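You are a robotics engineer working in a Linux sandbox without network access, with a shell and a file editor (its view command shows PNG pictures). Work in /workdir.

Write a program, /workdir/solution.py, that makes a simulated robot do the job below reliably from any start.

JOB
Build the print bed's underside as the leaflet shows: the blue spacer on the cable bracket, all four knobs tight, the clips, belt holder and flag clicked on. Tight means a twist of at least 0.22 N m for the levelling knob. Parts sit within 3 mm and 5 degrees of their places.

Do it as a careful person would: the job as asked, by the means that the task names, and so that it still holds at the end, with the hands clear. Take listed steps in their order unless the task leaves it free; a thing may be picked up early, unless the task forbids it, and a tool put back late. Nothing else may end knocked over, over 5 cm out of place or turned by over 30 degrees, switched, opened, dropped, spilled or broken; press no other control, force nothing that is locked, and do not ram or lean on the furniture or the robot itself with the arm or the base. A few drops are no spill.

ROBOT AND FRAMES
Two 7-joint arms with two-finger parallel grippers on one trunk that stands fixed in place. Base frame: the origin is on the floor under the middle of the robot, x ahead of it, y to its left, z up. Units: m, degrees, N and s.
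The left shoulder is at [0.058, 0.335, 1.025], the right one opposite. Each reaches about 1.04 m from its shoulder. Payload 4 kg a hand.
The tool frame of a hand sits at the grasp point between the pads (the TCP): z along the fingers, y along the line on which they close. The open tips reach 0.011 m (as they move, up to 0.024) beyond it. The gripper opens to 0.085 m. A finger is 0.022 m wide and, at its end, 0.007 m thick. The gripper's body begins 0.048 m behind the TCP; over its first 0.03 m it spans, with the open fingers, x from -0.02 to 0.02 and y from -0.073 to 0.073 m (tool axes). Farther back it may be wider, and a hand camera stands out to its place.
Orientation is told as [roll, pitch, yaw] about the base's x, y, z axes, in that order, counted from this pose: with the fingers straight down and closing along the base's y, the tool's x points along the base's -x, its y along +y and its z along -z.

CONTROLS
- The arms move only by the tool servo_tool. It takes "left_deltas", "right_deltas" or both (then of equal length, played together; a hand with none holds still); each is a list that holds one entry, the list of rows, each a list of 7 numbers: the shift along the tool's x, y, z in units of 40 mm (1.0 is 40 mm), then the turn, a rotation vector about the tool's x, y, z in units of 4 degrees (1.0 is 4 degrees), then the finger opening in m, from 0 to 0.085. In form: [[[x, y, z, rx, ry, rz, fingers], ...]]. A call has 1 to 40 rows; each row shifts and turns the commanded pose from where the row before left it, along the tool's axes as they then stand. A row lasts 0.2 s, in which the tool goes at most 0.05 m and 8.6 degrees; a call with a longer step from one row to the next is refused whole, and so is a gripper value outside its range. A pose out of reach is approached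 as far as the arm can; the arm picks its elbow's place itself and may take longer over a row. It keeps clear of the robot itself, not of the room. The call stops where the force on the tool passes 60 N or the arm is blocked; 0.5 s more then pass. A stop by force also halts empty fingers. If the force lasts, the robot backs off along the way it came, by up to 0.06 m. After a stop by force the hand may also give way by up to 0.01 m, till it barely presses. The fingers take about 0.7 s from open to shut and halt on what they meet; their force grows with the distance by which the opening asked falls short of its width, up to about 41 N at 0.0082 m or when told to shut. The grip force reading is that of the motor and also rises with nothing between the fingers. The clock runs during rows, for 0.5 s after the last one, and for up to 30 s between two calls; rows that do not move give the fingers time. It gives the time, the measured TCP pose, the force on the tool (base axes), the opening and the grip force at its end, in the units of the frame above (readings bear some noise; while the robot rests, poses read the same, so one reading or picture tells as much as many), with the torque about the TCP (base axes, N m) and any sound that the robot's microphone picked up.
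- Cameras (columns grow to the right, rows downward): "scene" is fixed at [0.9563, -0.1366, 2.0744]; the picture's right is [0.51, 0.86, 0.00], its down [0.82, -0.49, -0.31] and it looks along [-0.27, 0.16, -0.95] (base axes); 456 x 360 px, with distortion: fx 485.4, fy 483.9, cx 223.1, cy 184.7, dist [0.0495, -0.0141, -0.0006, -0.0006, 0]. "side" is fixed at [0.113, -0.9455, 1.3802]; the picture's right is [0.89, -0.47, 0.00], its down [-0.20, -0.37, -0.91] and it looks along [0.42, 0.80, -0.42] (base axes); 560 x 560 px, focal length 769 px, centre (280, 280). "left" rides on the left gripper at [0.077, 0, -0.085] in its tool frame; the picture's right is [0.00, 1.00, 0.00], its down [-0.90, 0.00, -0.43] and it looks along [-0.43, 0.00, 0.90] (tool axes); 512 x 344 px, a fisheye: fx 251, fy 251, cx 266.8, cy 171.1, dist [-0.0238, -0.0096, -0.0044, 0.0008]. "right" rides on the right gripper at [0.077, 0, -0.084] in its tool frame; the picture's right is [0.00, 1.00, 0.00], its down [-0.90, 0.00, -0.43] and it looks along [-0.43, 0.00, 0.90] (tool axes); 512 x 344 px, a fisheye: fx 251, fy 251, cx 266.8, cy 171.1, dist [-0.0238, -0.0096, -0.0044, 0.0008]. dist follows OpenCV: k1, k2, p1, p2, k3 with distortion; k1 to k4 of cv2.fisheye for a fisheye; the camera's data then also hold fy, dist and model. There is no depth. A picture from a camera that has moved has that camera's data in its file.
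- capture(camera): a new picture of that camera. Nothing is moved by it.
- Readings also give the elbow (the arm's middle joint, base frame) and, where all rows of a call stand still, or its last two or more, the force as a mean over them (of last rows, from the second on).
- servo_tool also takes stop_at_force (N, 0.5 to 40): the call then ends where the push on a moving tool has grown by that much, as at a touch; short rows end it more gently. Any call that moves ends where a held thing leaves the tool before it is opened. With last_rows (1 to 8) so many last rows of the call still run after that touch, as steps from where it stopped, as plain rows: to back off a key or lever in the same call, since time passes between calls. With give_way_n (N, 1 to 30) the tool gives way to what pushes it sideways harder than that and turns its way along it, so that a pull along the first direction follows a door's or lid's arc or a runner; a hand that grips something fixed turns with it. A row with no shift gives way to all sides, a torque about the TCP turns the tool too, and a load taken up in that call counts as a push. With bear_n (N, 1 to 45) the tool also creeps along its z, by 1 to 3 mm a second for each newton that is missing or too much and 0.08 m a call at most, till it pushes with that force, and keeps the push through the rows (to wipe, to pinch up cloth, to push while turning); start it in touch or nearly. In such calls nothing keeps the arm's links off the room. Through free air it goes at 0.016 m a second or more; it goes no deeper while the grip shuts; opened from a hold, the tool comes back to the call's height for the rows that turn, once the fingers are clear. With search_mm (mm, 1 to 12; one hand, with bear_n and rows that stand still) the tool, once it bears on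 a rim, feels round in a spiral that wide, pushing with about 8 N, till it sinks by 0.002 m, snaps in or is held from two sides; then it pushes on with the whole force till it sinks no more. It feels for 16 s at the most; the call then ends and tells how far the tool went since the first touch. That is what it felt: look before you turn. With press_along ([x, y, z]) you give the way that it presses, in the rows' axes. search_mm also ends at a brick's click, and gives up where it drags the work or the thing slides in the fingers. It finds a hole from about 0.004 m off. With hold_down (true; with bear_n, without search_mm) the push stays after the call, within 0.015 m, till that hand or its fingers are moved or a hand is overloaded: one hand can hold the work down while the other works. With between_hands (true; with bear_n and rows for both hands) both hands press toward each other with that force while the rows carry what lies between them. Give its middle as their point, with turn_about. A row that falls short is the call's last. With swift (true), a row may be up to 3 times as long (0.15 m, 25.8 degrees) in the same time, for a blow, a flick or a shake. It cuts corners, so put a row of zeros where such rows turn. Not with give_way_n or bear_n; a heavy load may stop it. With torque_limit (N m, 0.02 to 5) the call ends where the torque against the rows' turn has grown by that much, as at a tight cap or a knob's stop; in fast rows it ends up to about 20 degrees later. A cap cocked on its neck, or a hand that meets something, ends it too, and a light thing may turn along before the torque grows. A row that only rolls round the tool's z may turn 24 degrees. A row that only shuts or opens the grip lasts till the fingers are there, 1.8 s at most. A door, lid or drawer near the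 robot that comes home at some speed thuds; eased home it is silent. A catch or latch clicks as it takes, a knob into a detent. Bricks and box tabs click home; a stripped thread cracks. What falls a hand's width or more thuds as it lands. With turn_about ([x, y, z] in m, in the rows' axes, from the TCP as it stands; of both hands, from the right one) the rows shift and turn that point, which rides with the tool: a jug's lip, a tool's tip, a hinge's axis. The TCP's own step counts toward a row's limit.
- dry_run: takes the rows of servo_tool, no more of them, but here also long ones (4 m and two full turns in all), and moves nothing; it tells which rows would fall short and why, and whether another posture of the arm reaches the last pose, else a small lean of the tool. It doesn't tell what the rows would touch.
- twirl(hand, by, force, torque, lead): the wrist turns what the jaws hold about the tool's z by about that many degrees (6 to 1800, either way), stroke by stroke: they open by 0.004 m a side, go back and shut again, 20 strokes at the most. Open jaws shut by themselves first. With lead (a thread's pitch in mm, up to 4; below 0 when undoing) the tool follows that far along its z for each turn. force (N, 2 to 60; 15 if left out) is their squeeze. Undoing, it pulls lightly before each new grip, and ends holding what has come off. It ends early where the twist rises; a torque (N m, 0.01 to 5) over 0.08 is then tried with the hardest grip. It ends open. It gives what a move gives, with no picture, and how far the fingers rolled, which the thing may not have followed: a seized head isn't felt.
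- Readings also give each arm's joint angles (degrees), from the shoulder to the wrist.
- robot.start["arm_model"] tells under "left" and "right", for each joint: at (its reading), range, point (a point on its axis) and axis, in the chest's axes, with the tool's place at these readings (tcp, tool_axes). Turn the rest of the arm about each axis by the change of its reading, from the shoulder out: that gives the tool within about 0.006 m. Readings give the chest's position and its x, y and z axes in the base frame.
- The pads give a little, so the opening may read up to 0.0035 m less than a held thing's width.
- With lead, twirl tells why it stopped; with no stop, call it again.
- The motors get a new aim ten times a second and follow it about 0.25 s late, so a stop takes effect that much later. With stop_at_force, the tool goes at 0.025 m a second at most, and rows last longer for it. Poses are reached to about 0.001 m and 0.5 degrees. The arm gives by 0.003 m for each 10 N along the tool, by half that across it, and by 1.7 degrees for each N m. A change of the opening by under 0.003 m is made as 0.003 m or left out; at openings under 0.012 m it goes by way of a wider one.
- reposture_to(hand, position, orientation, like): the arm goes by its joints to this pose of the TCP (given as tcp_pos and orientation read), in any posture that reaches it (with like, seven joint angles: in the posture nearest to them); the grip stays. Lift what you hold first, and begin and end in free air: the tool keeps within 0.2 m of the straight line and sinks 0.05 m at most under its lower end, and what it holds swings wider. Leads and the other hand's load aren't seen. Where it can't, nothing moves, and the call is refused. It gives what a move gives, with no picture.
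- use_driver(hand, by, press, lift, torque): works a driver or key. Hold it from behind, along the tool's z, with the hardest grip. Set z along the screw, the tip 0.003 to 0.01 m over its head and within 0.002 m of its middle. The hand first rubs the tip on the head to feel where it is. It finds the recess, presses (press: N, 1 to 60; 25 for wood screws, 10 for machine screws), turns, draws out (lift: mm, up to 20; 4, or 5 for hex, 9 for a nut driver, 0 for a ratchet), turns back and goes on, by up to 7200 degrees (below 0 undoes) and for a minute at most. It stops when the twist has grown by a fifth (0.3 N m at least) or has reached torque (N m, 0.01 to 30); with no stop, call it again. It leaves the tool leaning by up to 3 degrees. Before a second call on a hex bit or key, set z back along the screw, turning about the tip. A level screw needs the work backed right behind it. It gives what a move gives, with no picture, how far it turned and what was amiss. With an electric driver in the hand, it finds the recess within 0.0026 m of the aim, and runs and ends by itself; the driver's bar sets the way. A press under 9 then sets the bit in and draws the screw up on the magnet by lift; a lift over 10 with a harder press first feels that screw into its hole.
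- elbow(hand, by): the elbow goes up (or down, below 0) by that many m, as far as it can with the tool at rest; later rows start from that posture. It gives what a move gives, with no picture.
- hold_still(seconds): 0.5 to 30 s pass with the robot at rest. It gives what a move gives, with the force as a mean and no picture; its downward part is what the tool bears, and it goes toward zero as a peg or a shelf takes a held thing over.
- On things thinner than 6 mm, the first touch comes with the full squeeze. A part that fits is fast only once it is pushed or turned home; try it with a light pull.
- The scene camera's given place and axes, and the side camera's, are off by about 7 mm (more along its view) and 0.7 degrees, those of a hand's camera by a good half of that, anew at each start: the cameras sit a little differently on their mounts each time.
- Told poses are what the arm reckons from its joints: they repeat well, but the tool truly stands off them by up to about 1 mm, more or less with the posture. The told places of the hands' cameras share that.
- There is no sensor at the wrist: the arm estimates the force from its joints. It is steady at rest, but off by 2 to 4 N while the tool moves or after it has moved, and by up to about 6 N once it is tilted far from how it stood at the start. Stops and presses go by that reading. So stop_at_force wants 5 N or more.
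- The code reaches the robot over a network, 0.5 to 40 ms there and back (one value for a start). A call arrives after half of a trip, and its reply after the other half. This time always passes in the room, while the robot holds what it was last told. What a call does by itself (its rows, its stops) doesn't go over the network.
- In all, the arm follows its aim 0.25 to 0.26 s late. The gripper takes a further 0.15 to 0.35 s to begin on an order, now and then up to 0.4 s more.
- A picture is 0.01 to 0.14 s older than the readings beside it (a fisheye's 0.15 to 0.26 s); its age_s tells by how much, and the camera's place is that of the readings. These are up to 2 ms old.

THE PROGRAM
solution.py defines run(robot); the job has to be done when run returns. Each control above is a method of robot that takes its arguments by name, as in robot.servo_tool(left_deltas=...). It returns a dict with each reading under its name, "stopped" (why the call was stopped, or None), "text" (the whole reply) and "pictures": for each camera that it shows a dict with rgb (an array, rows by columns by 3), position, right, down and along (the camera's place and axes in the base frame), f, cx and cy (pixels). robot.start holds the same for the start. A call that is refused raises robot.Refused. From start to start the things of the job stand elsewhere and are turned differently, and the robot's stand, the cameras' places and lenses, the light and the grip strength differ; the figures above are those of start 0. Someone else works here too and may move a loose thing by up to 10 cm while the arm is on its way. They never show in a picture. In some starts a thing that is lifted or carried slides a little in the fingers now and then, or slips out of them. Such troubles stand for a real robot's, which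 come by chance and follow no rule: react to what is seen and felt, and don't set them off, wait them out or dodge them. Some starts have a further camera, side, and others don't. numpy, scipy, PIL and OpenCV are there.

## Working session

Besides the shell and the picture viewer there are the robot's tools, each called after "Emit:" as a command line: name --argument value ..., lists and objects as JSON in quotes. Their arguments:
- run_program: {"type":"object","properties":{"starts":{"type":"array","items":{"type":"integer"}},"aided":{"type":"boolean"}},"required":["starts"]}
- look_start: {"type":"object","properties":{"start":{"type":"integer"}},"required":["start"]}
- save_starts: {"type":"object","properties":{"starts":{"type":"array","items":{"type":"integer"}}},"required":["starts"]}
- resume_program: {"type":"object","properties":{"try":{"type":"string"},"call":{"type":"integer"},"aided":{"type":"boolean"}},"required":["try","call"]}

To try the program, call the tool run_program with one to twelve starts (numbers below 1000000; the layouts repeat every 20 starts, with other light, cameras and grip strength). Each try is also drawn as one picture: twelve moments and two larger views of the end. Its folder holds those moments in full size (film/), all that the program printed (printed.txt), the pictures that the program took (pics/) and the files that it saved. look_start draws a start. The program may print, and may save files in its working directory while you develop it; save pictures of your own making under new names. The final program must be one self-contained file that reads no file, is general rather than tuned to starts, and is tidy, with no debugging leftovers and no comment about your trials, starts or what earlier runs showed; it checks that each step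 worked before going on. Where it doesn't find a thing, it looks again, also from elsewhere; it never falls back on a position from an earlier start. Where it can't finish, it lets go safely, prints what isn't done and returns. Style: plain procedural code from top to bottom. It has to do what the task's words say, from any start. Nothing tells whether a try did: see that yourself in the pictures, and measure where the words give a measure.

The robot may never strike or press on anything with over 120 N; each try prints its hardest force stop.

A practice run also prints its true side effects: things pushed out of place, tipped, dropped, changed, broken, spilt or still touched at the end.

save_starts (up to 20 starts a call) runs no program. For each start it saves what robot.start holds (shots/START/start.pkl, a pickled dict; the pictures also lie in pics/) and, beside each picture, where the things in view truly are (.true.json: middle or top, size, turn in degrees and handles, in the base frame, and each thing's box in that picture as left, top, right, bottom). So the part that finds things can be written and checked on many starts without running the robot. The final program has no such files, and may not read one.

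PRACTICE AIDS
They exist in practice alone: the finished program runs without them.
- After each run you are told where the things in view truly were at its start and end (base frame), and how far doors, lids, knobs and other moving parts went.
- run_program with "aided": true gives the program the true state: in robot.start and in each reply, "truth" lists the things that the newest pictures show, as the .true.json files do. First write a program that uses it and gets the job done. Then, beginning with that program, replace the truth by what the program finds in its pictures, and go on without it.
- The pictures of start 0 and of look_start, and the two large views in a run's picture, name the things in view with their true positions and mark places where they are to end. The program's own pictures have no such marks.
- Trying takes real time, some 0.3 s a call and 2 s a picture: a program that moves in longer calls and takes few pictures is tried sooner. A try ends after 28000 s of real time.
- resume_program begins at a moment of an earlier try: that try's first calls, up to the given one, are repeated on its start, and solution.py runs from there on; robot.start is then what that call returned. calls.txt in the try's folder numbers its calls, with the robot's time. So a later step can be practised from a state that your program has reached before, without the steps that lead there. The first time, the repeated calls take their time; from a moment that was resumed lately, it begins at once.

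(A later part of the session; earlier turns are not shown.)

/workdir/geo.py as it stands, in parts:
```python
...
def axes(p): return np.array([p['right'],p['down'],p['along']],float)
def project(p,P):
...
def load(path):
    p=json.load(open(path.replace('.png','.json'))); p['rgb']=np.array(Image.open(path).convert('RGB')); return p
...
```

Emit:
run_program --starts '[1]'

```text
start 1: the program ran to its end; ended at 106 s after 92 calls; force stops 0; side effects: none; picture: runs/004_start1/film.png
truly, at the start (base frame, m): cable bracket middle [0.827, 0.209, 0.758], turned -180.0 degrees; short bed spacer middle [0.777, 0.225, 0.756], turned -90.0 degrees; long bed spacer middle [0.73, 0.225, 0.758], turned -90.0 degrees; long bed spacer middle [0.683, 0.225, 0.758], turned -90.0 degrees; long bed spacer middle [0.636, 0.225, 0.758], turned -90.0 degrees; bed carriage middle [0.715, 0.363, 0.767], turned -90.0 degrees; linear bearing middle [0.769, -0.213, 0.76], turned -90.0 degrees; linear bearing middle [0.769, -0.273, 0.76], turned -90.0 degrees; linear bearing middle [0.701, -0.273, 0.76], turned -90.0 degrees; levelling knob middle [0.771, -0.073, 0.757], turned -90.0 degrees; levelling knob middle [0.771, -0.143, 0.757], turned -90.0 degrees; levelling knob middle [0.701, -0.073, 0.757], turned -90.0 degrees; levelling knob middle [0.701, -0.143, 0.757], turned -90.0 degrees; bearing clip middle [0.637, -0.202, 0.762], turned -90.0 degrees; bearing clip middle [0.637, -0.272, 0.762], turned -90.0 degrees; bearing clip middle [0.701, -0.212, 0.762], turned -90.0 degrees
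truly, at the end (base frame, m): cable bracket middle [0.827, 0.209, 0.758], turned -180.0 degrees; short bed spacer middle [0.777, 0.225, 0.756], turned -90.0 degrees; long bed spacer middle [0.73, 0.225, 0.758], turned -90.0 degrees; long bed spacer middle [0.683, 0.225, 0.758], turned -90.0 degrees; long bed spacer middle [0.636, 0.225, 0.758], turned -90.0 degrees; bed carriage middle [0.715, 0.363, 0.767], turned -90.0 degrees; linear bearing middle [0.769, -0.213, 0.76], turned -90.0 degrees; linear bearing middle [0.769, -0.273, 0.76], turned -90.0 degrees; linear bearing middle [0.701, -0.273, 0.76], turned -90.0 degrees; levelling knob middle [0.771, -0.073, 0.757], turned -90.0 degrees; levelling knob middle [0.771, -0.143, 0.757], turned -90.0 degrees; levelling knob middle [0.701, -0.073, 0.757], turned -90.0 degrees; levelling knob middle [0.701, -0.143, 0.757], turned -90.0 degrees; bearing clip middle [0.637, -0.202, 0.762], turned -90.0 degrees; bearing clip middle [0.637, -0.272, 0.762], turned -90.0 degrees; bearing clip middle [0.701, -0.212, 0.762], turned -90.0 degrees
0.81351384]
[59] to [0.6137 0.17   0.8143] l [0.613, 0.1693, 0.8146] [-0.1, -45.0, 0.2] F [0.5, -0.3, 0.5] T [0.1, -0.09, 0.2] gap 0.0853 0.0 q7 43.4 t 69.3  
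[61] to [0.6697 0.0697 0.877 ] l [0.6688, 0.0694, 0.8765] [0.3, -10.1, 44.8] F [-1.0, 0.6, 0.6] T [-0.18, -0.35, 0.1] gap 0.0853 0.1 q7 85.7 t 72.0  
[63] to [0.701  0.346  0.8257] l [0.7006, 0.3464, 0.8259] [0.1, -20.0, 44.8] F [1.1, 0.4, 0.9] T [0.09, 0.05, 0.19] gap 0.0853 0.0 q7 89.7 t 74.5  
[65] to [0.715  0.3639 0.8285] l [0.715, 0.364, 0.8284] [-0.3, 0.0, 90.2] F [0.6, -0.1, 1.2] T [-0.03, 0.08, 0.03] gap 0.0853 0.0 q7 73.1 t 76.9  
[67] to [0.715 0.309 0.815] l [0.715, 0.3087, 0.8147] [-0.2, -40.0, 90.0] F [0.1, -0.2, 1.2] T [-0.06, 0.13, 0.05] gap 0.0853 0.0 q7 56.1 t 78.8  
[69] to [0.7929 0.2151 0.8281] l [0.7928, 0.2144, 0.8274] [-5.8, 0.8, 90.0] F [1.0, -0.5, 0.0] T [-0.1, 0.24, -0.05] gap 0.0853 0.0 q7 71.5 t 80.7  
[71] to [0.7    0.1423 0.8728] l [0.6994, 0.1422, 0.8731] [0.0, 20.0, 90.1] F [0.7, -1.8, -1.1] T [0.16, 0.09, 0.01] gap 0.0853 0.0 q7 62.8 t 82.3  
[73] to [0.715  0.3924 0.8304] l [0.714, 0.3934, 0.8302] [-0.1, 25.0, 90.0] F [0.4, -0.3, 0.4] T [0.13, 0.19, -0.03] gap 0.0853 0.0 q7 89.7 t 84.5  
[75] to [0.7124 0.2876 0.8737] l [0.7118, 0.2873, 0.8738] [-0.4, 0.2, 134.9] F [-1.2, -0.4, -0.9] T [0.02, -0.06, -0.05] gap 0.0853 0.0 q7 25.1 t 86.8  
[77] to [0.6739 0.36   0.833 ] l [0.6735, 0.3603, 0.8341] [0.2, 20.1, 179.9] F [0.1, 0.1, 2.0] T [0.11, 0.03, 0.14] gap 0.0853 0.2 q7 -25.5 t 89.1  
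[79] to [0.6712 0.15   0.894 ] l [0.6704, 0.1499, 0.8941] [0.1, 15.2, 180.0] F [0.0, 1.1, 0.8] T [-0.17, 0.11, 0.13] gap 0.0853 0.0 q7 -39.5 t 91.2  
[81] to [0.68   0.2152 0.9098] l [0.6796, 0.2151, 0.9097] [0.2, 0.2, 89.8] F [-0.2, -1.7, -0.1] T [0.12, -0.1, 0.15] gap 0.0853 0.0 q7 59.6 t 94.6  
[83] to [0.62 0.26 0.84] l [0.6199, 0.26, 0.8393] [0.1, -0.3, -0.1] F [1.8, -2.5, 2.0] T [0.25, 0.3, 0.09] gap 0.0853 0.2 q7 135.6 t 98.3  
[85] to [0.62 0.26 0.84] l [0.6199, 0.26, 0.8393] [0.1, -0.3, 0.0] F [1.7, -2.5, 2.0] T [0.27, 0.3, 0.09] gap 0.0604 0.0 q7 135.6 t 100.3  
[87] to [0.62 0.26 0.84] l [0.6199, 0.26, 0.8393] [0.1, -0.3, 0.0] F [1.8, -2.6, 2.0] T [0.27, 0.3, 0.08] gap 0.0404 0.1 q7 135.6 t 102.0  
[89] to [0.62 0.26 0.84] l [0.6199, 0.26, 0.8393] [0.1, -0.3, 0.0] F [1.8, -2.6, 2.0] T [0.28, 0.31, 0.08] gap 0.0204 0.1 q7 135.6 t 103.8  
[91] to [0.62 0.26 0.84] l [0.6199, 0.26, 0.8393] [0.1, -0.3, -0.1] F [1.8, -2.6, 2.0] T [0.28, 0.32, 0.09] gap 0.0 33.8 q7 135.6 t 105.7
```

```bash
cd /workdir; ls runs/004_start1; cat > v.py <<'E'
import pickle,numpy as np,cv2
from geo import *
from PIL import Image,ImageDraw
def zoom(p,P,half=.035,size=420):
    """virtual upright pinhole view centred on P"""
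    o=np.array(p['position']); a=np.array(P)-o; d=np.linalg.norm(a); a/=d
    r=-np.array(p['right']); r=r-a*(r@a); r/=np.linalg.norm(r); dn=np.cross(a,r)
    f=size/2/(half/d); g=(np.arange(size)-(size-1)/2)/f
    U,V=np.meshgrid(g,g); uv=project(p,o+a+U[...,None]*r+V[...,None]*dn).astype(np.float32)
    q={'position':o,'right':r,'down':dn,'along':a,'f':f,'cx':(size-1)/2,'cy':(size-1)/2,'n':p.get('n')}
    q['rgb']=cv2.remap(p['rgb'],uv[...,0],uv[...,1],cv2.INTER_CUBIC); return q
def tile(ims,out,cols=4,labels=None):
    h=max(i.shape[0] for i in ims);w=max(i.shape[1] for i in ims)
    W=Image.new('RGB',(w*cols,h*((len(ims)+cols-1)//cols)))
    for k,i in enumerate(ims):
        im=Image.fromarray(np.ascontiguousarray(i))
        if labels is not None: ImageDraw.Draw(im).text((3,3),str(labels[k]),fill=(0,255,0))
        W.paste(im,((k%cols)*w,(k//cols)*h))
    W.save(out)
def gamma(i,g=.7): return (255*(i/255.)**g).astype(np.uint8)
E
python3 - <<'E'
from v import *
L=pickle.load(open('runs/004_start1/log.pkl','rb'))
ims=[];lab=[]
for P,ids in [((.637,-.068,.76),(2,11,13,18)),((.637,-.135,.76),(2,11,13,18)),((.637,-.24,.76),(3,12,14,4))]:
    for i in ids: ims.append(gamma(zoom(L[i],P,.035 if P[1]>-.2 else .06,380)['rgb'])); lab.append(i)
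tile(ims,'tmp/a.png',4,lab)
ims=[];lab=[]
for P,hf,ids in [((.827,.209,.758),.04,(23,24,32,25)),((.715,.363,.767),.07,(21,22,29,30,31,34,35,36))]:
    for i in ids: ims.append(gamma(zoom(L[i],P,hf,440)['rgb'])); lab.append(i)
tile(ims,'tmp/b.png',4,lab)
E
```

```text
calls.txt
film
film.png
log.pkl
pics
printed.txt
solution.py
```

View /workdir/tmp/a.png

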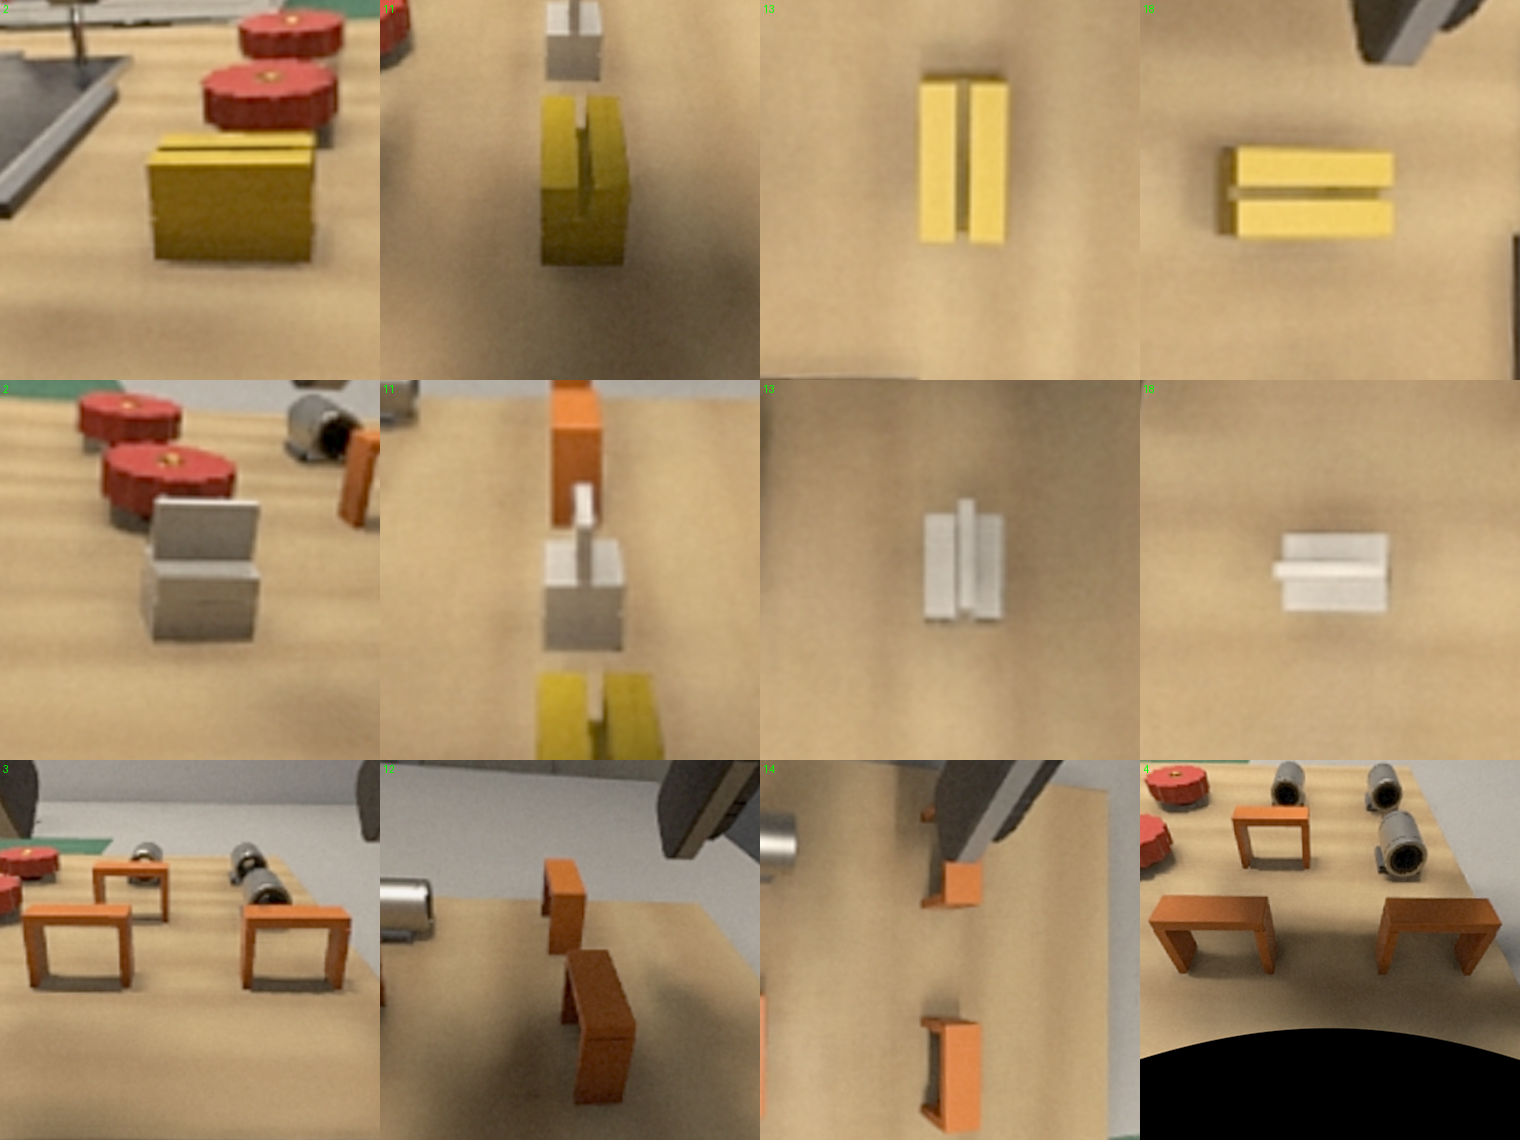

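View /workdir/tmp/b.png

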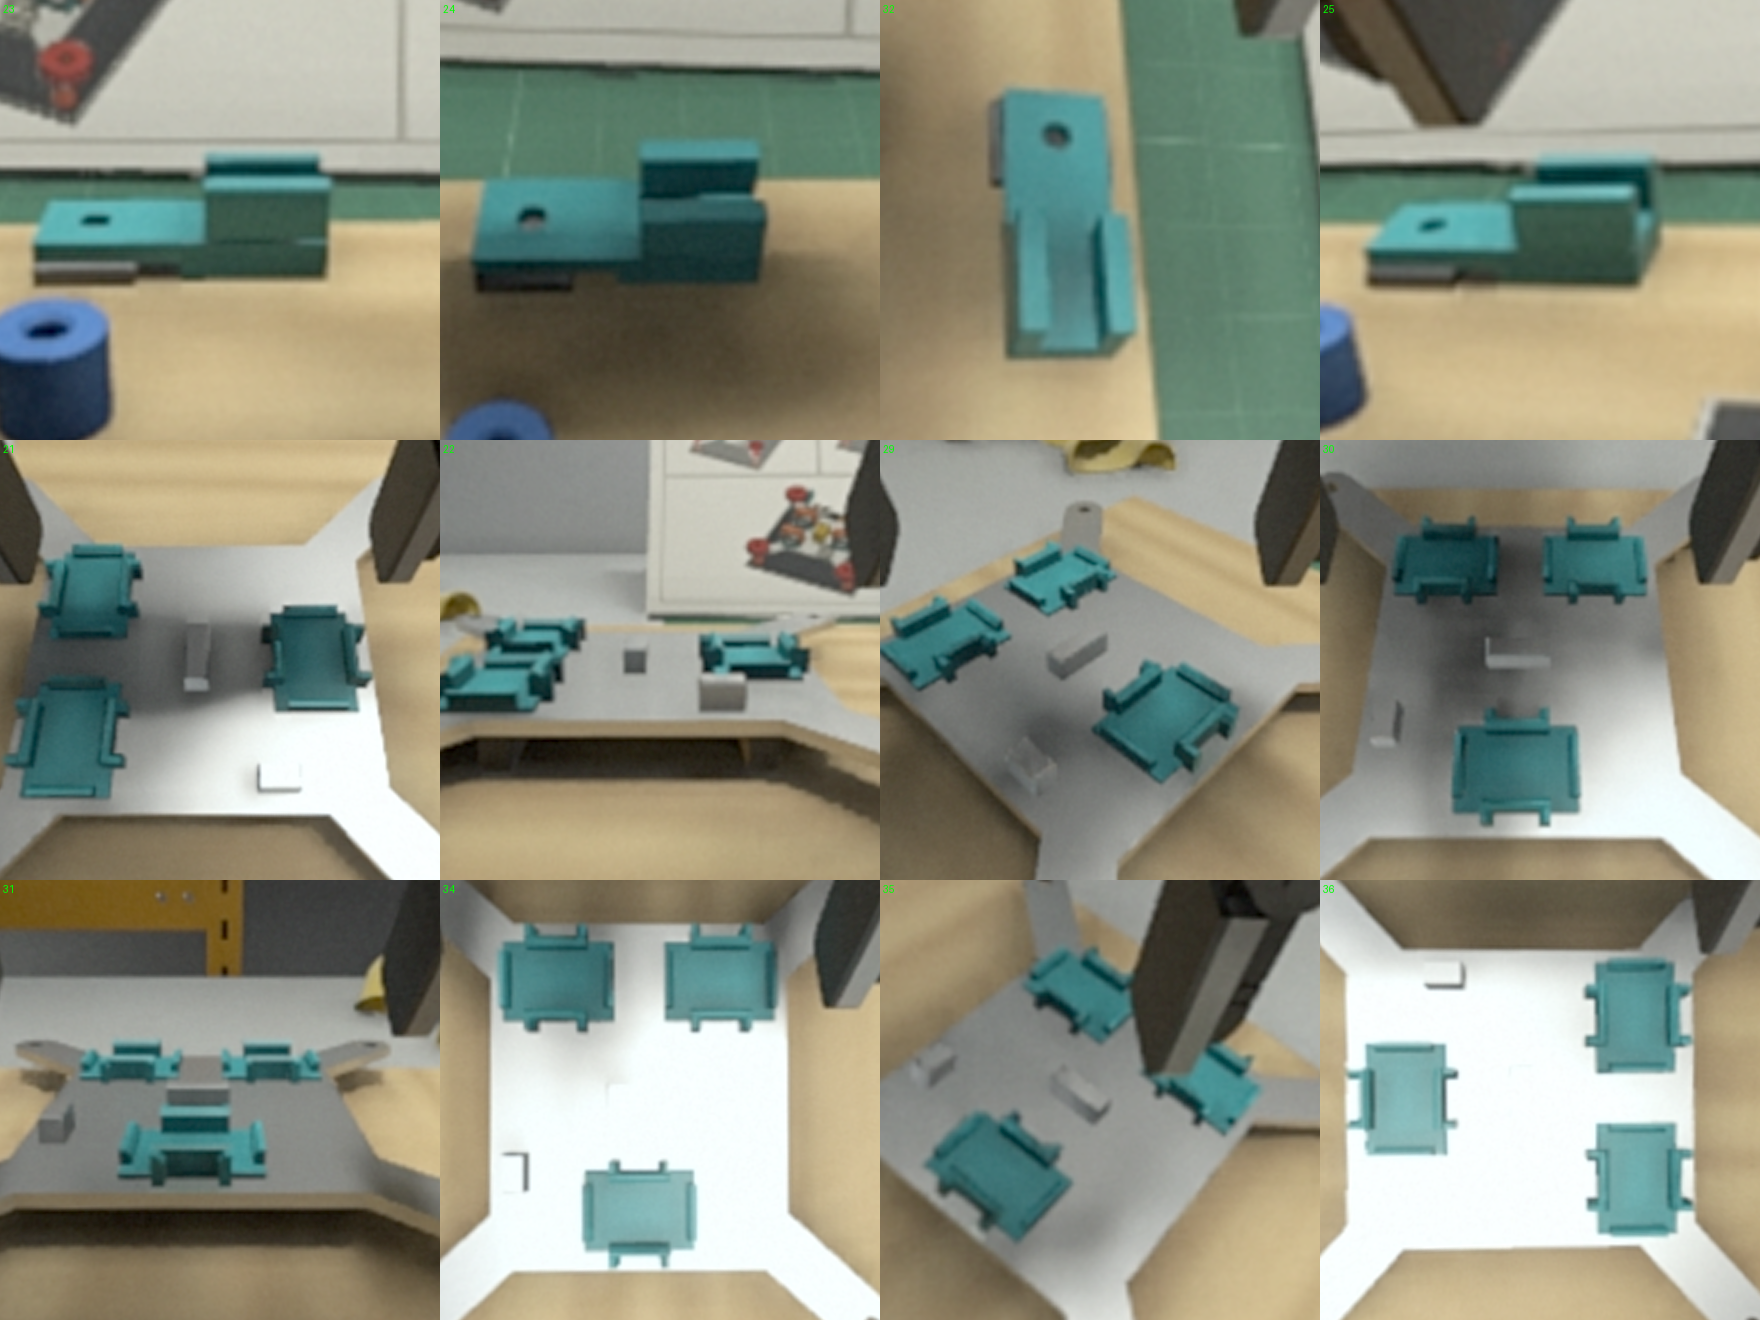

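```bash
cd /workdir; python3 - <<'E'
from v import *
L=pickle.load(open('runs/004_start1/log.pkl','rb'))
ims=[];lab=[]
for P,hf,ids in [((.64,-.002,.768),.03,(6,2)),((.64,.152,.768),.03,(27,)),((.79,.14,.768),.035,(25,)),((.701,-.073,.757),.03,(2,1,10)),((.701,-.273,.76),.03,(4,12,14)),((.72,.075,.755),.13,(5,9))]:
    for i in ids: ims.append(gamma(zoom(L[i],P,hf,400)['rgb'])); lab.append(i)
tile(ims,'tmp/a.png',4,lab)
tile([gamma(cv2.resize(L[i]['rgb'][::-1,::-1][:200,60:440],None,fx=2,fy=2,interpolation=cv2.INTER_CUBIC),.55) for i in (39,41,42,43)],'tmp/b.png',2)
E
```

```text
(no output)
```

View /workdir/tmp/a.png

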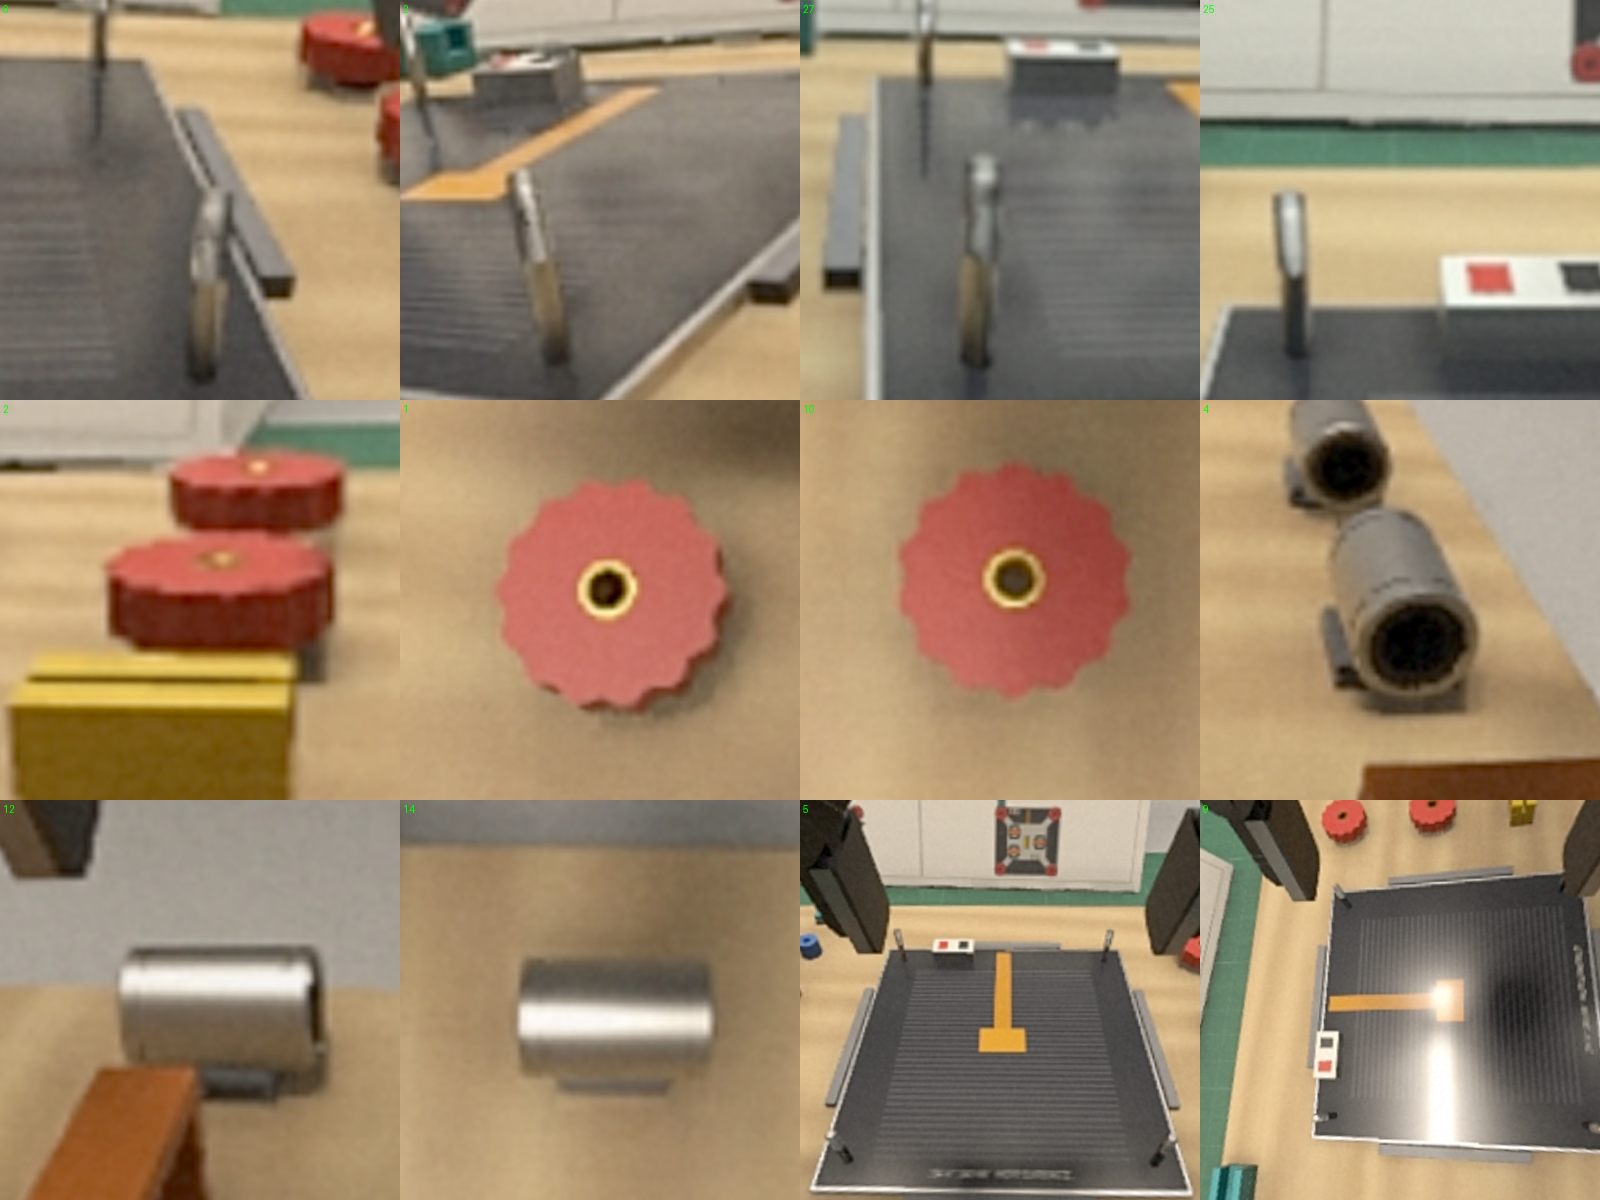

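View /workdir/tmp/b.png

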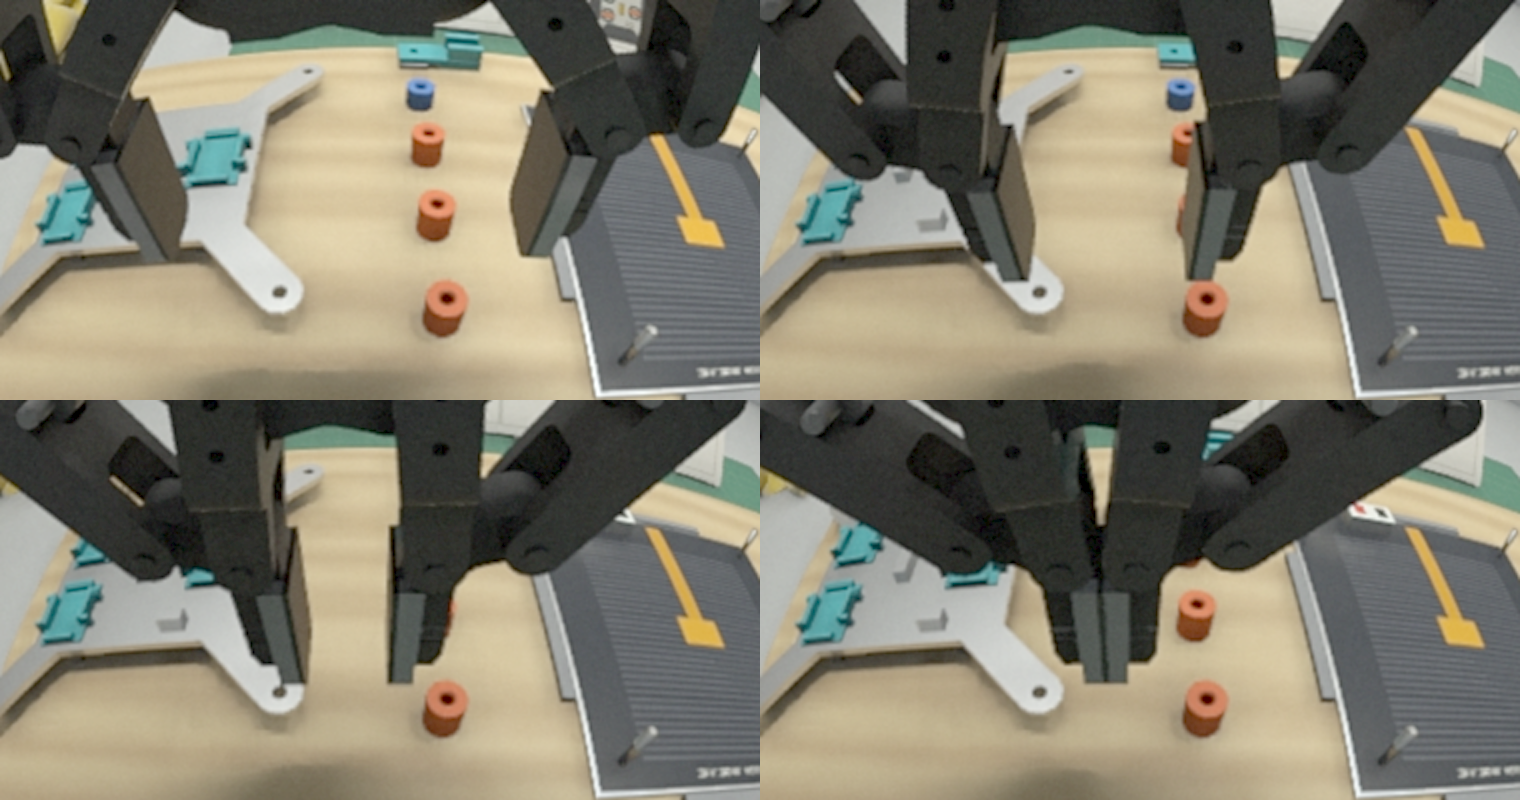

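```bash
cd /workdir; cat > fit0.py <<'E'
import numpy as np, cv2, pickle
from scipy.spatial.transform import Rotation as Rot
from scipy.optimize import least_squares
from geo import project, ray, axes
R0=np.diag([-1.,1,-1])
def T(p=(0,0,0),R=None):
    M=np.eye(4); M[:3,3]=p
    if R is not None: M[:3,:3]=R
    return M
def rot(x=0,y=0,z=0): return Rot.from_euler('xyz',[x,y,z],degrees=True).as_matrix()
def app(M,P): return P@M[:3,:3].T+M[:3,3]
def prism(o,z0,z1,smooth=False,M=None,mark=False):
    o=np.array(o,float); n=len(o)
    V=np.vstack([np.c_[o,np.full(n,z0)],np.c_[o,np.full(n,z1)]])
    e=np.roll(o,-1,0)-o; N=np.vstack([np.c_[e[:,1],-e[:,0],np.zeros(n)]/np.linalg.norm(e,axis=1)[:,None],[0,0,-1],[0,0,1]])
    if M is not None: V=app(M,V); N=N@M[:3,:3].T
    V=V/1000
    d=np.einsum('ij,ij->i',N,V[list(range(n))+[0,n]])
    E=[(n+i,n+(i+1)%n,n+1 if mark else i,n+1,0) for i in range(n)]
    if not mark: E+=[(i,(i+1)%n,i,n,0) for i in range(n)]+[(i,n+i,i-1 if i else n-1,i,smooth) for i in range(n)]
    return dict(V=V,N=N,d=d,E=E,mark=mark)
def rect(x0,x1,y0,y1): return [(x0,y0),(x1,y0),(x1,y1),(x0,y1)]
def box(x0,x1,y0,y1,z0,z1,**k): return prism(rect(min(x0,x1),max(x0,x1),min(y0,y1),max(y0,y1)),z0,z1,**k)
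def circ(r,x=0,y=0,n=24): a=np.arange(n)*2*np.pi/n; return np.c_[x+r*np.cos(a),y+r*np.sin(a)]
def cyl(r,z0,z1,x=0,y=0,n=24,**k): return prism(circ(r,x,y,n),z0,z1,smooth=True,**k)
def ring(r,z,x=0,y=0,**k): return prism(circ(r,x,y,12),z,z,mark=True,**k)
def model(solids,step=.0012):
    S=[];off=0
    for k,s in enumerate(solids):
        for i,j,a,b,sm in s['E']:
            n=max(1,min(30,int(round(np.linalg.norm(s['V'][i]-s['V'][j])/step))))
            for t in (np.arange(n)+.5)/n: S.append((i+off,j+off,t,k,sm,*s['N'][a],*s['N'][b]))
        off+=len(s['V'])
    S=np.array(S); V=np.vstack([s['V'] for s in solids]); I,J=S[:,0].astype(int),S[:,1].astype(int)
    X=V[I]+(V[J]-V[I])*S[:,2:3]; keep=np.ones(len(X),bool)
    mk=np.array([s['mark'] for s in solids])[S[:,3].astype(int)]
    for k,s in enumerate(solids):
        if not s['mark']: keep&=~(((X@s['N'].T-s['d']).max(1)<5e-5)&(S[:,3]!=k)&~mk)
    D=V[J]-V[I]; D/=np.linalg.norm(D,axis=1)[:,None]
    return dict(X=X[keep],D=D[keep],A=S[keep,5:8],B=S[keep,8:11],smooth=S[keep,4]>0,I=I[keep],J=J[keep],t=S[keep,2:3],solids=[s for s in solids if not s['mark']])
def hidden(X,c,solids):
    out=np.zeros(len(X),bool); d=c-X
    for s in solids:
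        num=s['d']-1e-4-X@s['N'].T; den=d@s['N'].T
        t=num/np.where(abs(den)<1e-12,1e-12,den)
        out|=np.maximum(np.where(den<0,t,-np.inf).max(1),0)<np.minimum(np.where(den>=0,t,np.inf).min(1),1)
    return out
def fingers(gap):
    g=gap*500; z=24-13*(gap/.085)**2.6; out=[]
    for s in(-1,1):
        out+=[box(-12,12,s*(g-.5),s*(g+8),z-40,z+1),box(-12,12,s*(g+6),s*(g+15),z-40,z-5),box(-20,20,s*(g-1 if g<20 else 12),s*(g+45),z-75,z-33)]
    return out+[box(-40,40,-70,70,-120,-46)]
def visible(m,M,p,others=()):
    c=np.array(p['position']); cl=app(np.linalg.inv(M),c); X=m['X']; v=cl-X; v/=np.linalg.norm(v,axis=1)[:,None]
    a=(v*m['A']).sum(1); b=(v*m['B']).sum(1)
    ok=np.where(m['smooth'],(a>0)!=(b>0),(a>0)|(b>0))
    idx=np.nonzero(ok)[0]; idx=idx[~hidden(X[idx],cl,m['solids'])]
    for sol,Mo in others:
        Mi=np.linalg.inv(Mo); idx=idx[~hidden(app(Mi@M,X[idx]),app(Mi,c),sol)]
    W=app(M,X[idx]); uv=project(p,W); h,w=p['rgb'].shape[:2]
    ok=(uv[:,0]>8)&(uv[:,0]<w-9)&(uv[:,1]>8)&(uv[:,1]<h-9)&(np.hypot(uv[:,0]-p['cx'],uv[:,1]-p['cy'])<235)
    return idx[ok]
def match(m,M,p,idx,k):
    if 'lin' not in p: p['lin']=(p['rgb'].astype(np.float32)/255+.04)**.7
    W=app(M,m['X'][idx]); uv=project(p,W); t=project(p,W+m['D'][idx]@M[:3,:3].T*1e-4)-uv
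    ln=np.linalg.norm(t,axis=1)+1e-9; t/=ln[:,None]; n=np.c_[-t[:,1],t[:,0]]
    s=np.arange(-k-1,k+1.01,.25); prof=0
    for o in(-1,0,1):
        q=(uv[:,None]+o*t[:,None]+s[None,:,None]*n[:,None]).astype(np.float32)
        prof=prof+cv2.remap(p['lin'],q[...,0],q[...,1],cv2.INTER_CUBIC)/3
    g=np.linalg.norm(prof[:,6:]-prof[:,:-6],axis=2); s=s[3:-3]
    peak=(g[:,1:-1]>=g[:,:-2])&(g[:,1:-1]>g[:,2:])
    sc=np.where(peak,np.sqrt(g[:,1:-1])*np.exp(-.5*(s[1:-1]/(.7*k))**2),0); j=sc.argmax(1)+1; r=np.arange(len(j))
    a,b,c=g[r,j-1],g[r,j],g[r,j+1]; off=s[j]+.25*.5*(a-c)/np.minimum(a-2*b+c,-1e-9)
    w=np.clip((b-.025)/.08,0,1)*(sc.max(1)>0)
    off=np.where(w>0,off,0)
    return uv+off[:,None]*n,n,w,off
def tool(p): return T(p['tcp'],rot(*p['ori'])@R0)
def camT(p): return T(p['position'],axes(p).T)
def withT(p,M):
    q=dict(p); q['position']=M[:3,3]; q['right'],q['down'],q['along']=M[:3,:3].T; return q
def dT(v): return T(np.array(v[:3])/1000,Rot.from_rotvec(np.radians(v[3:6])).as_matrix())
def overlay(p,items,P,half,size=440,g=.7):
    from v import zoom,gamma
    q=zoom(p,P,half,size); im=gamma(q['rgb'],g).copy()
    for m,M in items:
        idx=visible(m,M,p,[(fingers(p['gap']),tool(p))])
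        for u in project(q,app(M,m['X'][idx])):
            if abs(u).max()<5000: cv2.circle(im,(int(u[0]*16),int(u[1]*16)),14,(0,255,0),-1,cv2.LINE_AA,4)
    return im
E
cat > ba.py <<'E'
from fit0 import *
import json,os,sys
def B_spacer(d): return [cyl(d['r'],0,d['h']),ring(d['hole'],d['h'])]
def B_knob(d):
    a=np.arange(28)*np.pi/14; r=np.where(np.arange(28)%2,d['r1'],d['r0'])
    return [cyl(d['r'],d['z0'],d['h'],n=28),ring(d['hole'],d['h']),ring(d['brass'],d['h'])]
def B_clip(d): return [box(-d['w'],d['w'],-d['l'],d['l'],d['h']-d['top'],d['h'])]+[box(-d['w'],d['w'],s*d['l'],s*(d['l']-d['t']),0,d['h']-d['top']+.01) for s in(-1,1)]
def B_holder(d): return [box(-d['l'],d['l'],-d['w'],d['w'],0,d['z'])]+[box(-d['l'],d['l'],s*d['s'],s*d['w'],d['z']-.01,d['h']) for s in(-1,1)]
def B_flag(d): return [box(-d['l'],d['l'],-d['w'],d['w'],0,d['z']),box(-d['l'],d['l'],-d['s'],d['s'],d['z']-.01,d['h'])]
def B_bearing(d):
    out=[cyl(d['r'],-d['l'],d['l'],M=T([0,0,d['z']],rot(y=90)))]
    return out+[ring(d['hole'],d['l'],M=T([0,0,d['z']],rot(y=s*90))) for s in(-1,1)]
def B_bracket(d): return [box(-d['a'],d['b'],-d['w'],d['w'],d['z0'],d['z1']),box(d['c'],d['b'],-d['w'],d['w'],0,d['z0']+.01),ring(d['hole'],d['z1'])]+[box(d['e'],d['b'],s*d['s'],s*d['w'],d['z1']-.01,d['h']) for s in(-1,1)]
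def B_bed(d):
    z=d['z']
    return [box(-d['w'],d['w'],-d['w'],d['w'],0,z),box(d['p0'],d['p1'],-d['pw'],d['pw'],z,z,mark=True),box(d['p1'],d['s1'],-d['sw'],d['sw'],z,z,mark=True),box(d['t0'],d['t1'],d['t2'],d['t3'],z-.01,d['th'])]+[cyl(d['r'],z-.01,d['h'],a*d['s'],b*d['s'],n=12) for a in(-1,1) for b in(-1,1)]
def B_carriage(d):
    z0,z1=d['z0'],d['z1']; out=[box(-d['wx'],d['wx'],-d['wy'],d['wy'],z0,z1)]
    for k in range(4):
        a=np.radians(np.linspace(-90,90,9)); o=[(55,-d['arm'])]+list(zip(d['s']*2**.5+d['end']*np.cos(a),d['arm']*np.sin(a)))+[(55,d['arm'])]
        M=T(R=rot(z=45+90*k)); out+=[prism(o,z0,z1,smooth=True,M=M),ring(d['hole'],z1,d['s']*2**.5,0,M=M)]
    for x,y in((d['sx'],d['sy']),(-d['sx'],d['sy']),(0,-d['sy2'])):
        out.append(box(x-d['fl'],x+d['fl'],y-d['fw'],y+d['fw'],z1-.01,d['fz']))
        for s in(-1,1):
            out+=[box(x+s*d['e0'],x+s*d['fl'],y-d['ew'],y+d['ew'],d['fz']-.01,d['ez']),box(x-d['wl'],x+d['wl'],y+s*d['w0'],y+s*d['fw'],d['fz']-.01,d['wz'])]
            out+=[box(x+u*d['g0'],x+u*d['wl'],y+s*(d['fw']-.01),y+s*d['g1'],z1-.01,d['gz']) for u in(-1,1)]
    return out+[box(-d['tl'],d['tl'],-d['tw'],d['tw'],z1-.01,d['tz']),box(d['ux']-d['uw'],d['ux']+d['uw'],d['uy']-d['ul'],d['uy']+d['ul'],z1-.01,d['uz'])]
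DIM=dict(spacer=dict(r=8,h=18,hole=3),blue=dict(r=8,h=14,hole=3),knob=dict(r=17.2,z0=5,h=16,hole=2.7,brass=4.4),clip=dict(w=6,l=16.5,h=25.5,top=4,t=2.5),
 holder=dict(l=14,w=7.5,z=12,s=1.3,h=20),flag=dict(l=9.5,w=7,z=12,s=1.5,h=24),bearing=dict(r=9.5,l=14.5,z=11,hole=6.5),
 bracket=dict(a=10,b=42,w=10,z0=3,z1=7,c=16,e=20,s=5.5,h=18,hole=2.7),
 bed=dict(w=90,z=3.5,p0=-10,p1=10,pw=14,s1=85,sw=5,t0=71,t1=85,t2=26,t3=56,th=14,r=2,h=36,s=76),
 carriage=dict(z0=12,z1=16,wx=50,wy=52,arm=8,end=8,s=76,hole=2.8,sx=26,sy=38,sy2=38,fl=18,fw=12.5,fz=18,e0=15,ew=8,ez=22,wl=9,w0=10,wz=25,g0=6.5,g1=16.5,gz=23,tl=9,tw=3,tz=24,ux=-40,uy=-26,uw=3,ul=6,uz=24))
BUILD=dict(spacer=B_spacer,blue=B_spacer,knob=B_knob,clip=B_clip,holder=B_holder,flag=B_flag,bearing=B_bearing,bracket=B_bracket,bed=B_bed,carriage=B_carriage)
ITEMS=[['spacer',636,225,0],['spacer',683,225,0],['spacer',730,225,0],['blue',777,225,0],['knob',701,-73,0],['knob',701,-143,0],['knob',771,-73,0],['knob',771,-143,0],
 ['clip',637,-202,0],['clip',637,-272,0],['clip',701,-212,0],['holder',637,-68,90],['flag',637,-135,90],['bearing',701,-273,0],['bearing',769,-273,0],['bearing',769,-213,0],['bracket',827,225,-90],['bed',715,75,0],['carriage',715,363,0]]
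L=pickle.load(open('runs/004_start1/log.pkl','rb'))[:40]
ST=dict(DIM=DIM,ITEMS=ITEMS,cal={'left':[0]*6,'right':[0]*6},per=[[0]*6 for _ in L],z=[749.])
if os.path.exists('ba.json'): ST=json.load(open('ba.json'))
def save(): json.dump(ST,open('ba.json','w'))
def itemT(it): return T([it[1]/1000,it[2]/1000,ST['z'][0]/1000],rot(z=it[3]))
def cam(i):
    p=L[i]; Tt=tool(p); return withT(p,Tt@dT(ST['per'][i])@np.linalg.inv(Tt)@camT(p)@dT(ST['cal'][p['hand']]))
def run(kinds,k,free,its=3,verbose=True):
    for _ in range(its):
        mods={n:model(BUILD[n](ST['DIM'][n])) for n in BUILD}; obs=[]
        for i,p in enumerate(L):
            p.setdefault('lin',(p['rgb'].astype(np.float32)/255+.04)**.7); c=cam(i); F=[(fingers(p['gap']),tool(p))]
            for j,it in enumerate(ST['ITEMS']):
                if it[0] not in kinds: continue
                M=itemT(it)
                if np.linalg.norm(M[:3,3]-c['position'])>.3: continue
                idx=visible(mods[it[0]],M,c,F+[(mods[o[0]]['solids'],itemT(o)) for o in ST['ITEMS'] if o is not it and np.hypot(o[1]-it[1],o[2]-it[2])<75])
                if len(idx)<15: continue
                q,n,w,off=match(mods[it[0]],M,c,idx,k); obs.append((i,j,idx,q,n,w))
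        P=[]
        if 'cal' in free: P+=[(ST['cal'][h],a,0.2 if a<3 else 1,lambda o,h=h:L[o[0]]['hand']==h) for h in('left','right') for a in range(6)]
        if 'per' in free: P+=[(ST['per'][i],a,4 if a<3 else 20,lambda o,i=i:o[0]==i) for i in range(len(L)) for a in range(6)]
        if 'pose' in free: P+=[(it,a,None,lambda o,j=j:o[1]==j) for j,it in enumerate(ST['ITEMS']) if it[0] in kinds for a in((1,2) if it[0] in('spacer','blue','knob') else(1,2,3))]
        if 'z' in free: P+=[(ST['z'],0,None,lambda o:True)]
        for n in kinds:
            if 'dim' in free or 'dim_'+n in free: P+=[(ST['DIM'][n],a,None,lambda o,n=n:ST['ITEMS'][o[1]][0]==n) for a in ST['DIM'][n] if (n,a) not in FIX]
        def res(sel):
            VV={};CC={};out=[]
            for o in sel:
                i,j,idx,q,n,w=o; it=ST['ITEMS'][j]; m=mods[it[0]]
                if it[0] not in VV: VV[it[0]]=np.vstack([s['V'] for s in BUILD[it[0]](ST['DIM'][it[0]])])
                if i not in CC: CC[i]=cam(i)
                V=VV[it[0]]; X=V[m['I'][idx]]*(1-m['t'][idx])+V[m['J'][idx]]*m['t'][idx]
                out.append(((project(CC[i],app(itemT(it),X))-q)*n).sum(1))
            return out
        r0=res(obs); st=np.cumsum([0]+[len(r) for r in r0]); r=np.concatenate(r0); w=np.concatenate([o[5] for o in obs])
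        import scipy.sparse as sp
        rows=[];cols=[];vals=[]
        for c,(o,a,pr,f) in enumerate(P):
            ids=[u for u,ob in enumerate(obs) if f(ob)]; o[a]+=.001; rr=res([obs[u] for u in ids]); o[a]-=.001
            for u,x in zip(ids,rr): rows.append(np.arange(st[u],st[u+1])); cols.append(np.full(len(x),c)); vals.append((x-r0[u])/.001)
        J=sp.csr_matrix((np.concatenate(vals),(np.concatenate(rows),np.concatenate(cols))),shape=(len(r),len(P)))
        pr=np.array([p[2] or 0 for p in P]); x0=np.array([p[0][p[1]] for p in P],float); dx=np.zeros(len(P))
        for _ in range(8):
            e=r+J@dx; ww=w/(1+(e/max(.4,k/5))**2)
            H=(J.T@sp.diags(ww)@J).toarray()+np.diag(pr**2+1.); dx=-np.linalg.solve(H,J.T@(ww*r)+pr**2*x0)
        for p,d in zip(P,dx): p[0][p[1]]+=float(d)
        if verbose: print('k',k,'n',len(r),'med',np.round(np.median(abs(r[w>.5])),3),'->',np.round(np.median(abs(e[w>.5])),3))
FIX={('spacer','h'),('knob','h')}
def report():
    for h in ST['cal']: print(h,np.round(ST['cal'][h],2))
    print('z',ST['z']); print('per sd',np.round(np.std(ST['per'],0),2))
    print([[it[0]]+[round(v,1) for v in it[1:]] for it in ST['ITEMS']])
    for n,d in ST['DIM'].items(): print(n,{a:round(v,1) for a,v in d.items()})
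def view(lst,out='tmp/a.png',cols=4,size=440):
    from v import tile
    mods={n:model(BUILD[n](ST['DIM'][n])) for n in BUILD}
    tile([overlay(cam(i),[(mods[it[0]],itemT(it)) for it in ST['ITEMS']],P,hf,size) for P,hf,i in lst],out,cols,[l[2] for l in lst])
E
rm -f ba.json; time python3 - <<'E'
from ba import *
K=['spacer','blue','knob','clip']
run(K,9,['cal'],4); run(K,4,['cal'],3); run(K,2,['cal','pose'],3); report(); save()
view([((.637,-.1,.76),.06,2),((.637,-.1,.76),.06,18),((.827,.209,.758),.04,23),((.827,.209,.758),.04,32),((.715,.363,.767),.11,21),((.715,.363,.767),.07,36),((.715,.363,.767),.07,31),((.72,.075,.755),.12,5)])
E
```

```text
Traceback (most recent call last):
  File "<stdin>", line 3, in <module>
  File "/workdir/ba.py", line 45, in run
    mods={n:model(BUILD[n](ST['DIM'][n])) for n in BUILD}; obs=[]
                  ~~~~~~~~^^^^^^^^^^^^^^
  File "/workdir/ba.py", line 5, in B_knob
    a=np.arange(28)*np.pi/14; r=np.where(np.arange(28)%2,d['r1'],d['r0'])
                                                         ~^^^^^^
KeyError: 'r1'

real	0m0.652s
user	0m0.581s
sys	0m0.148s
```

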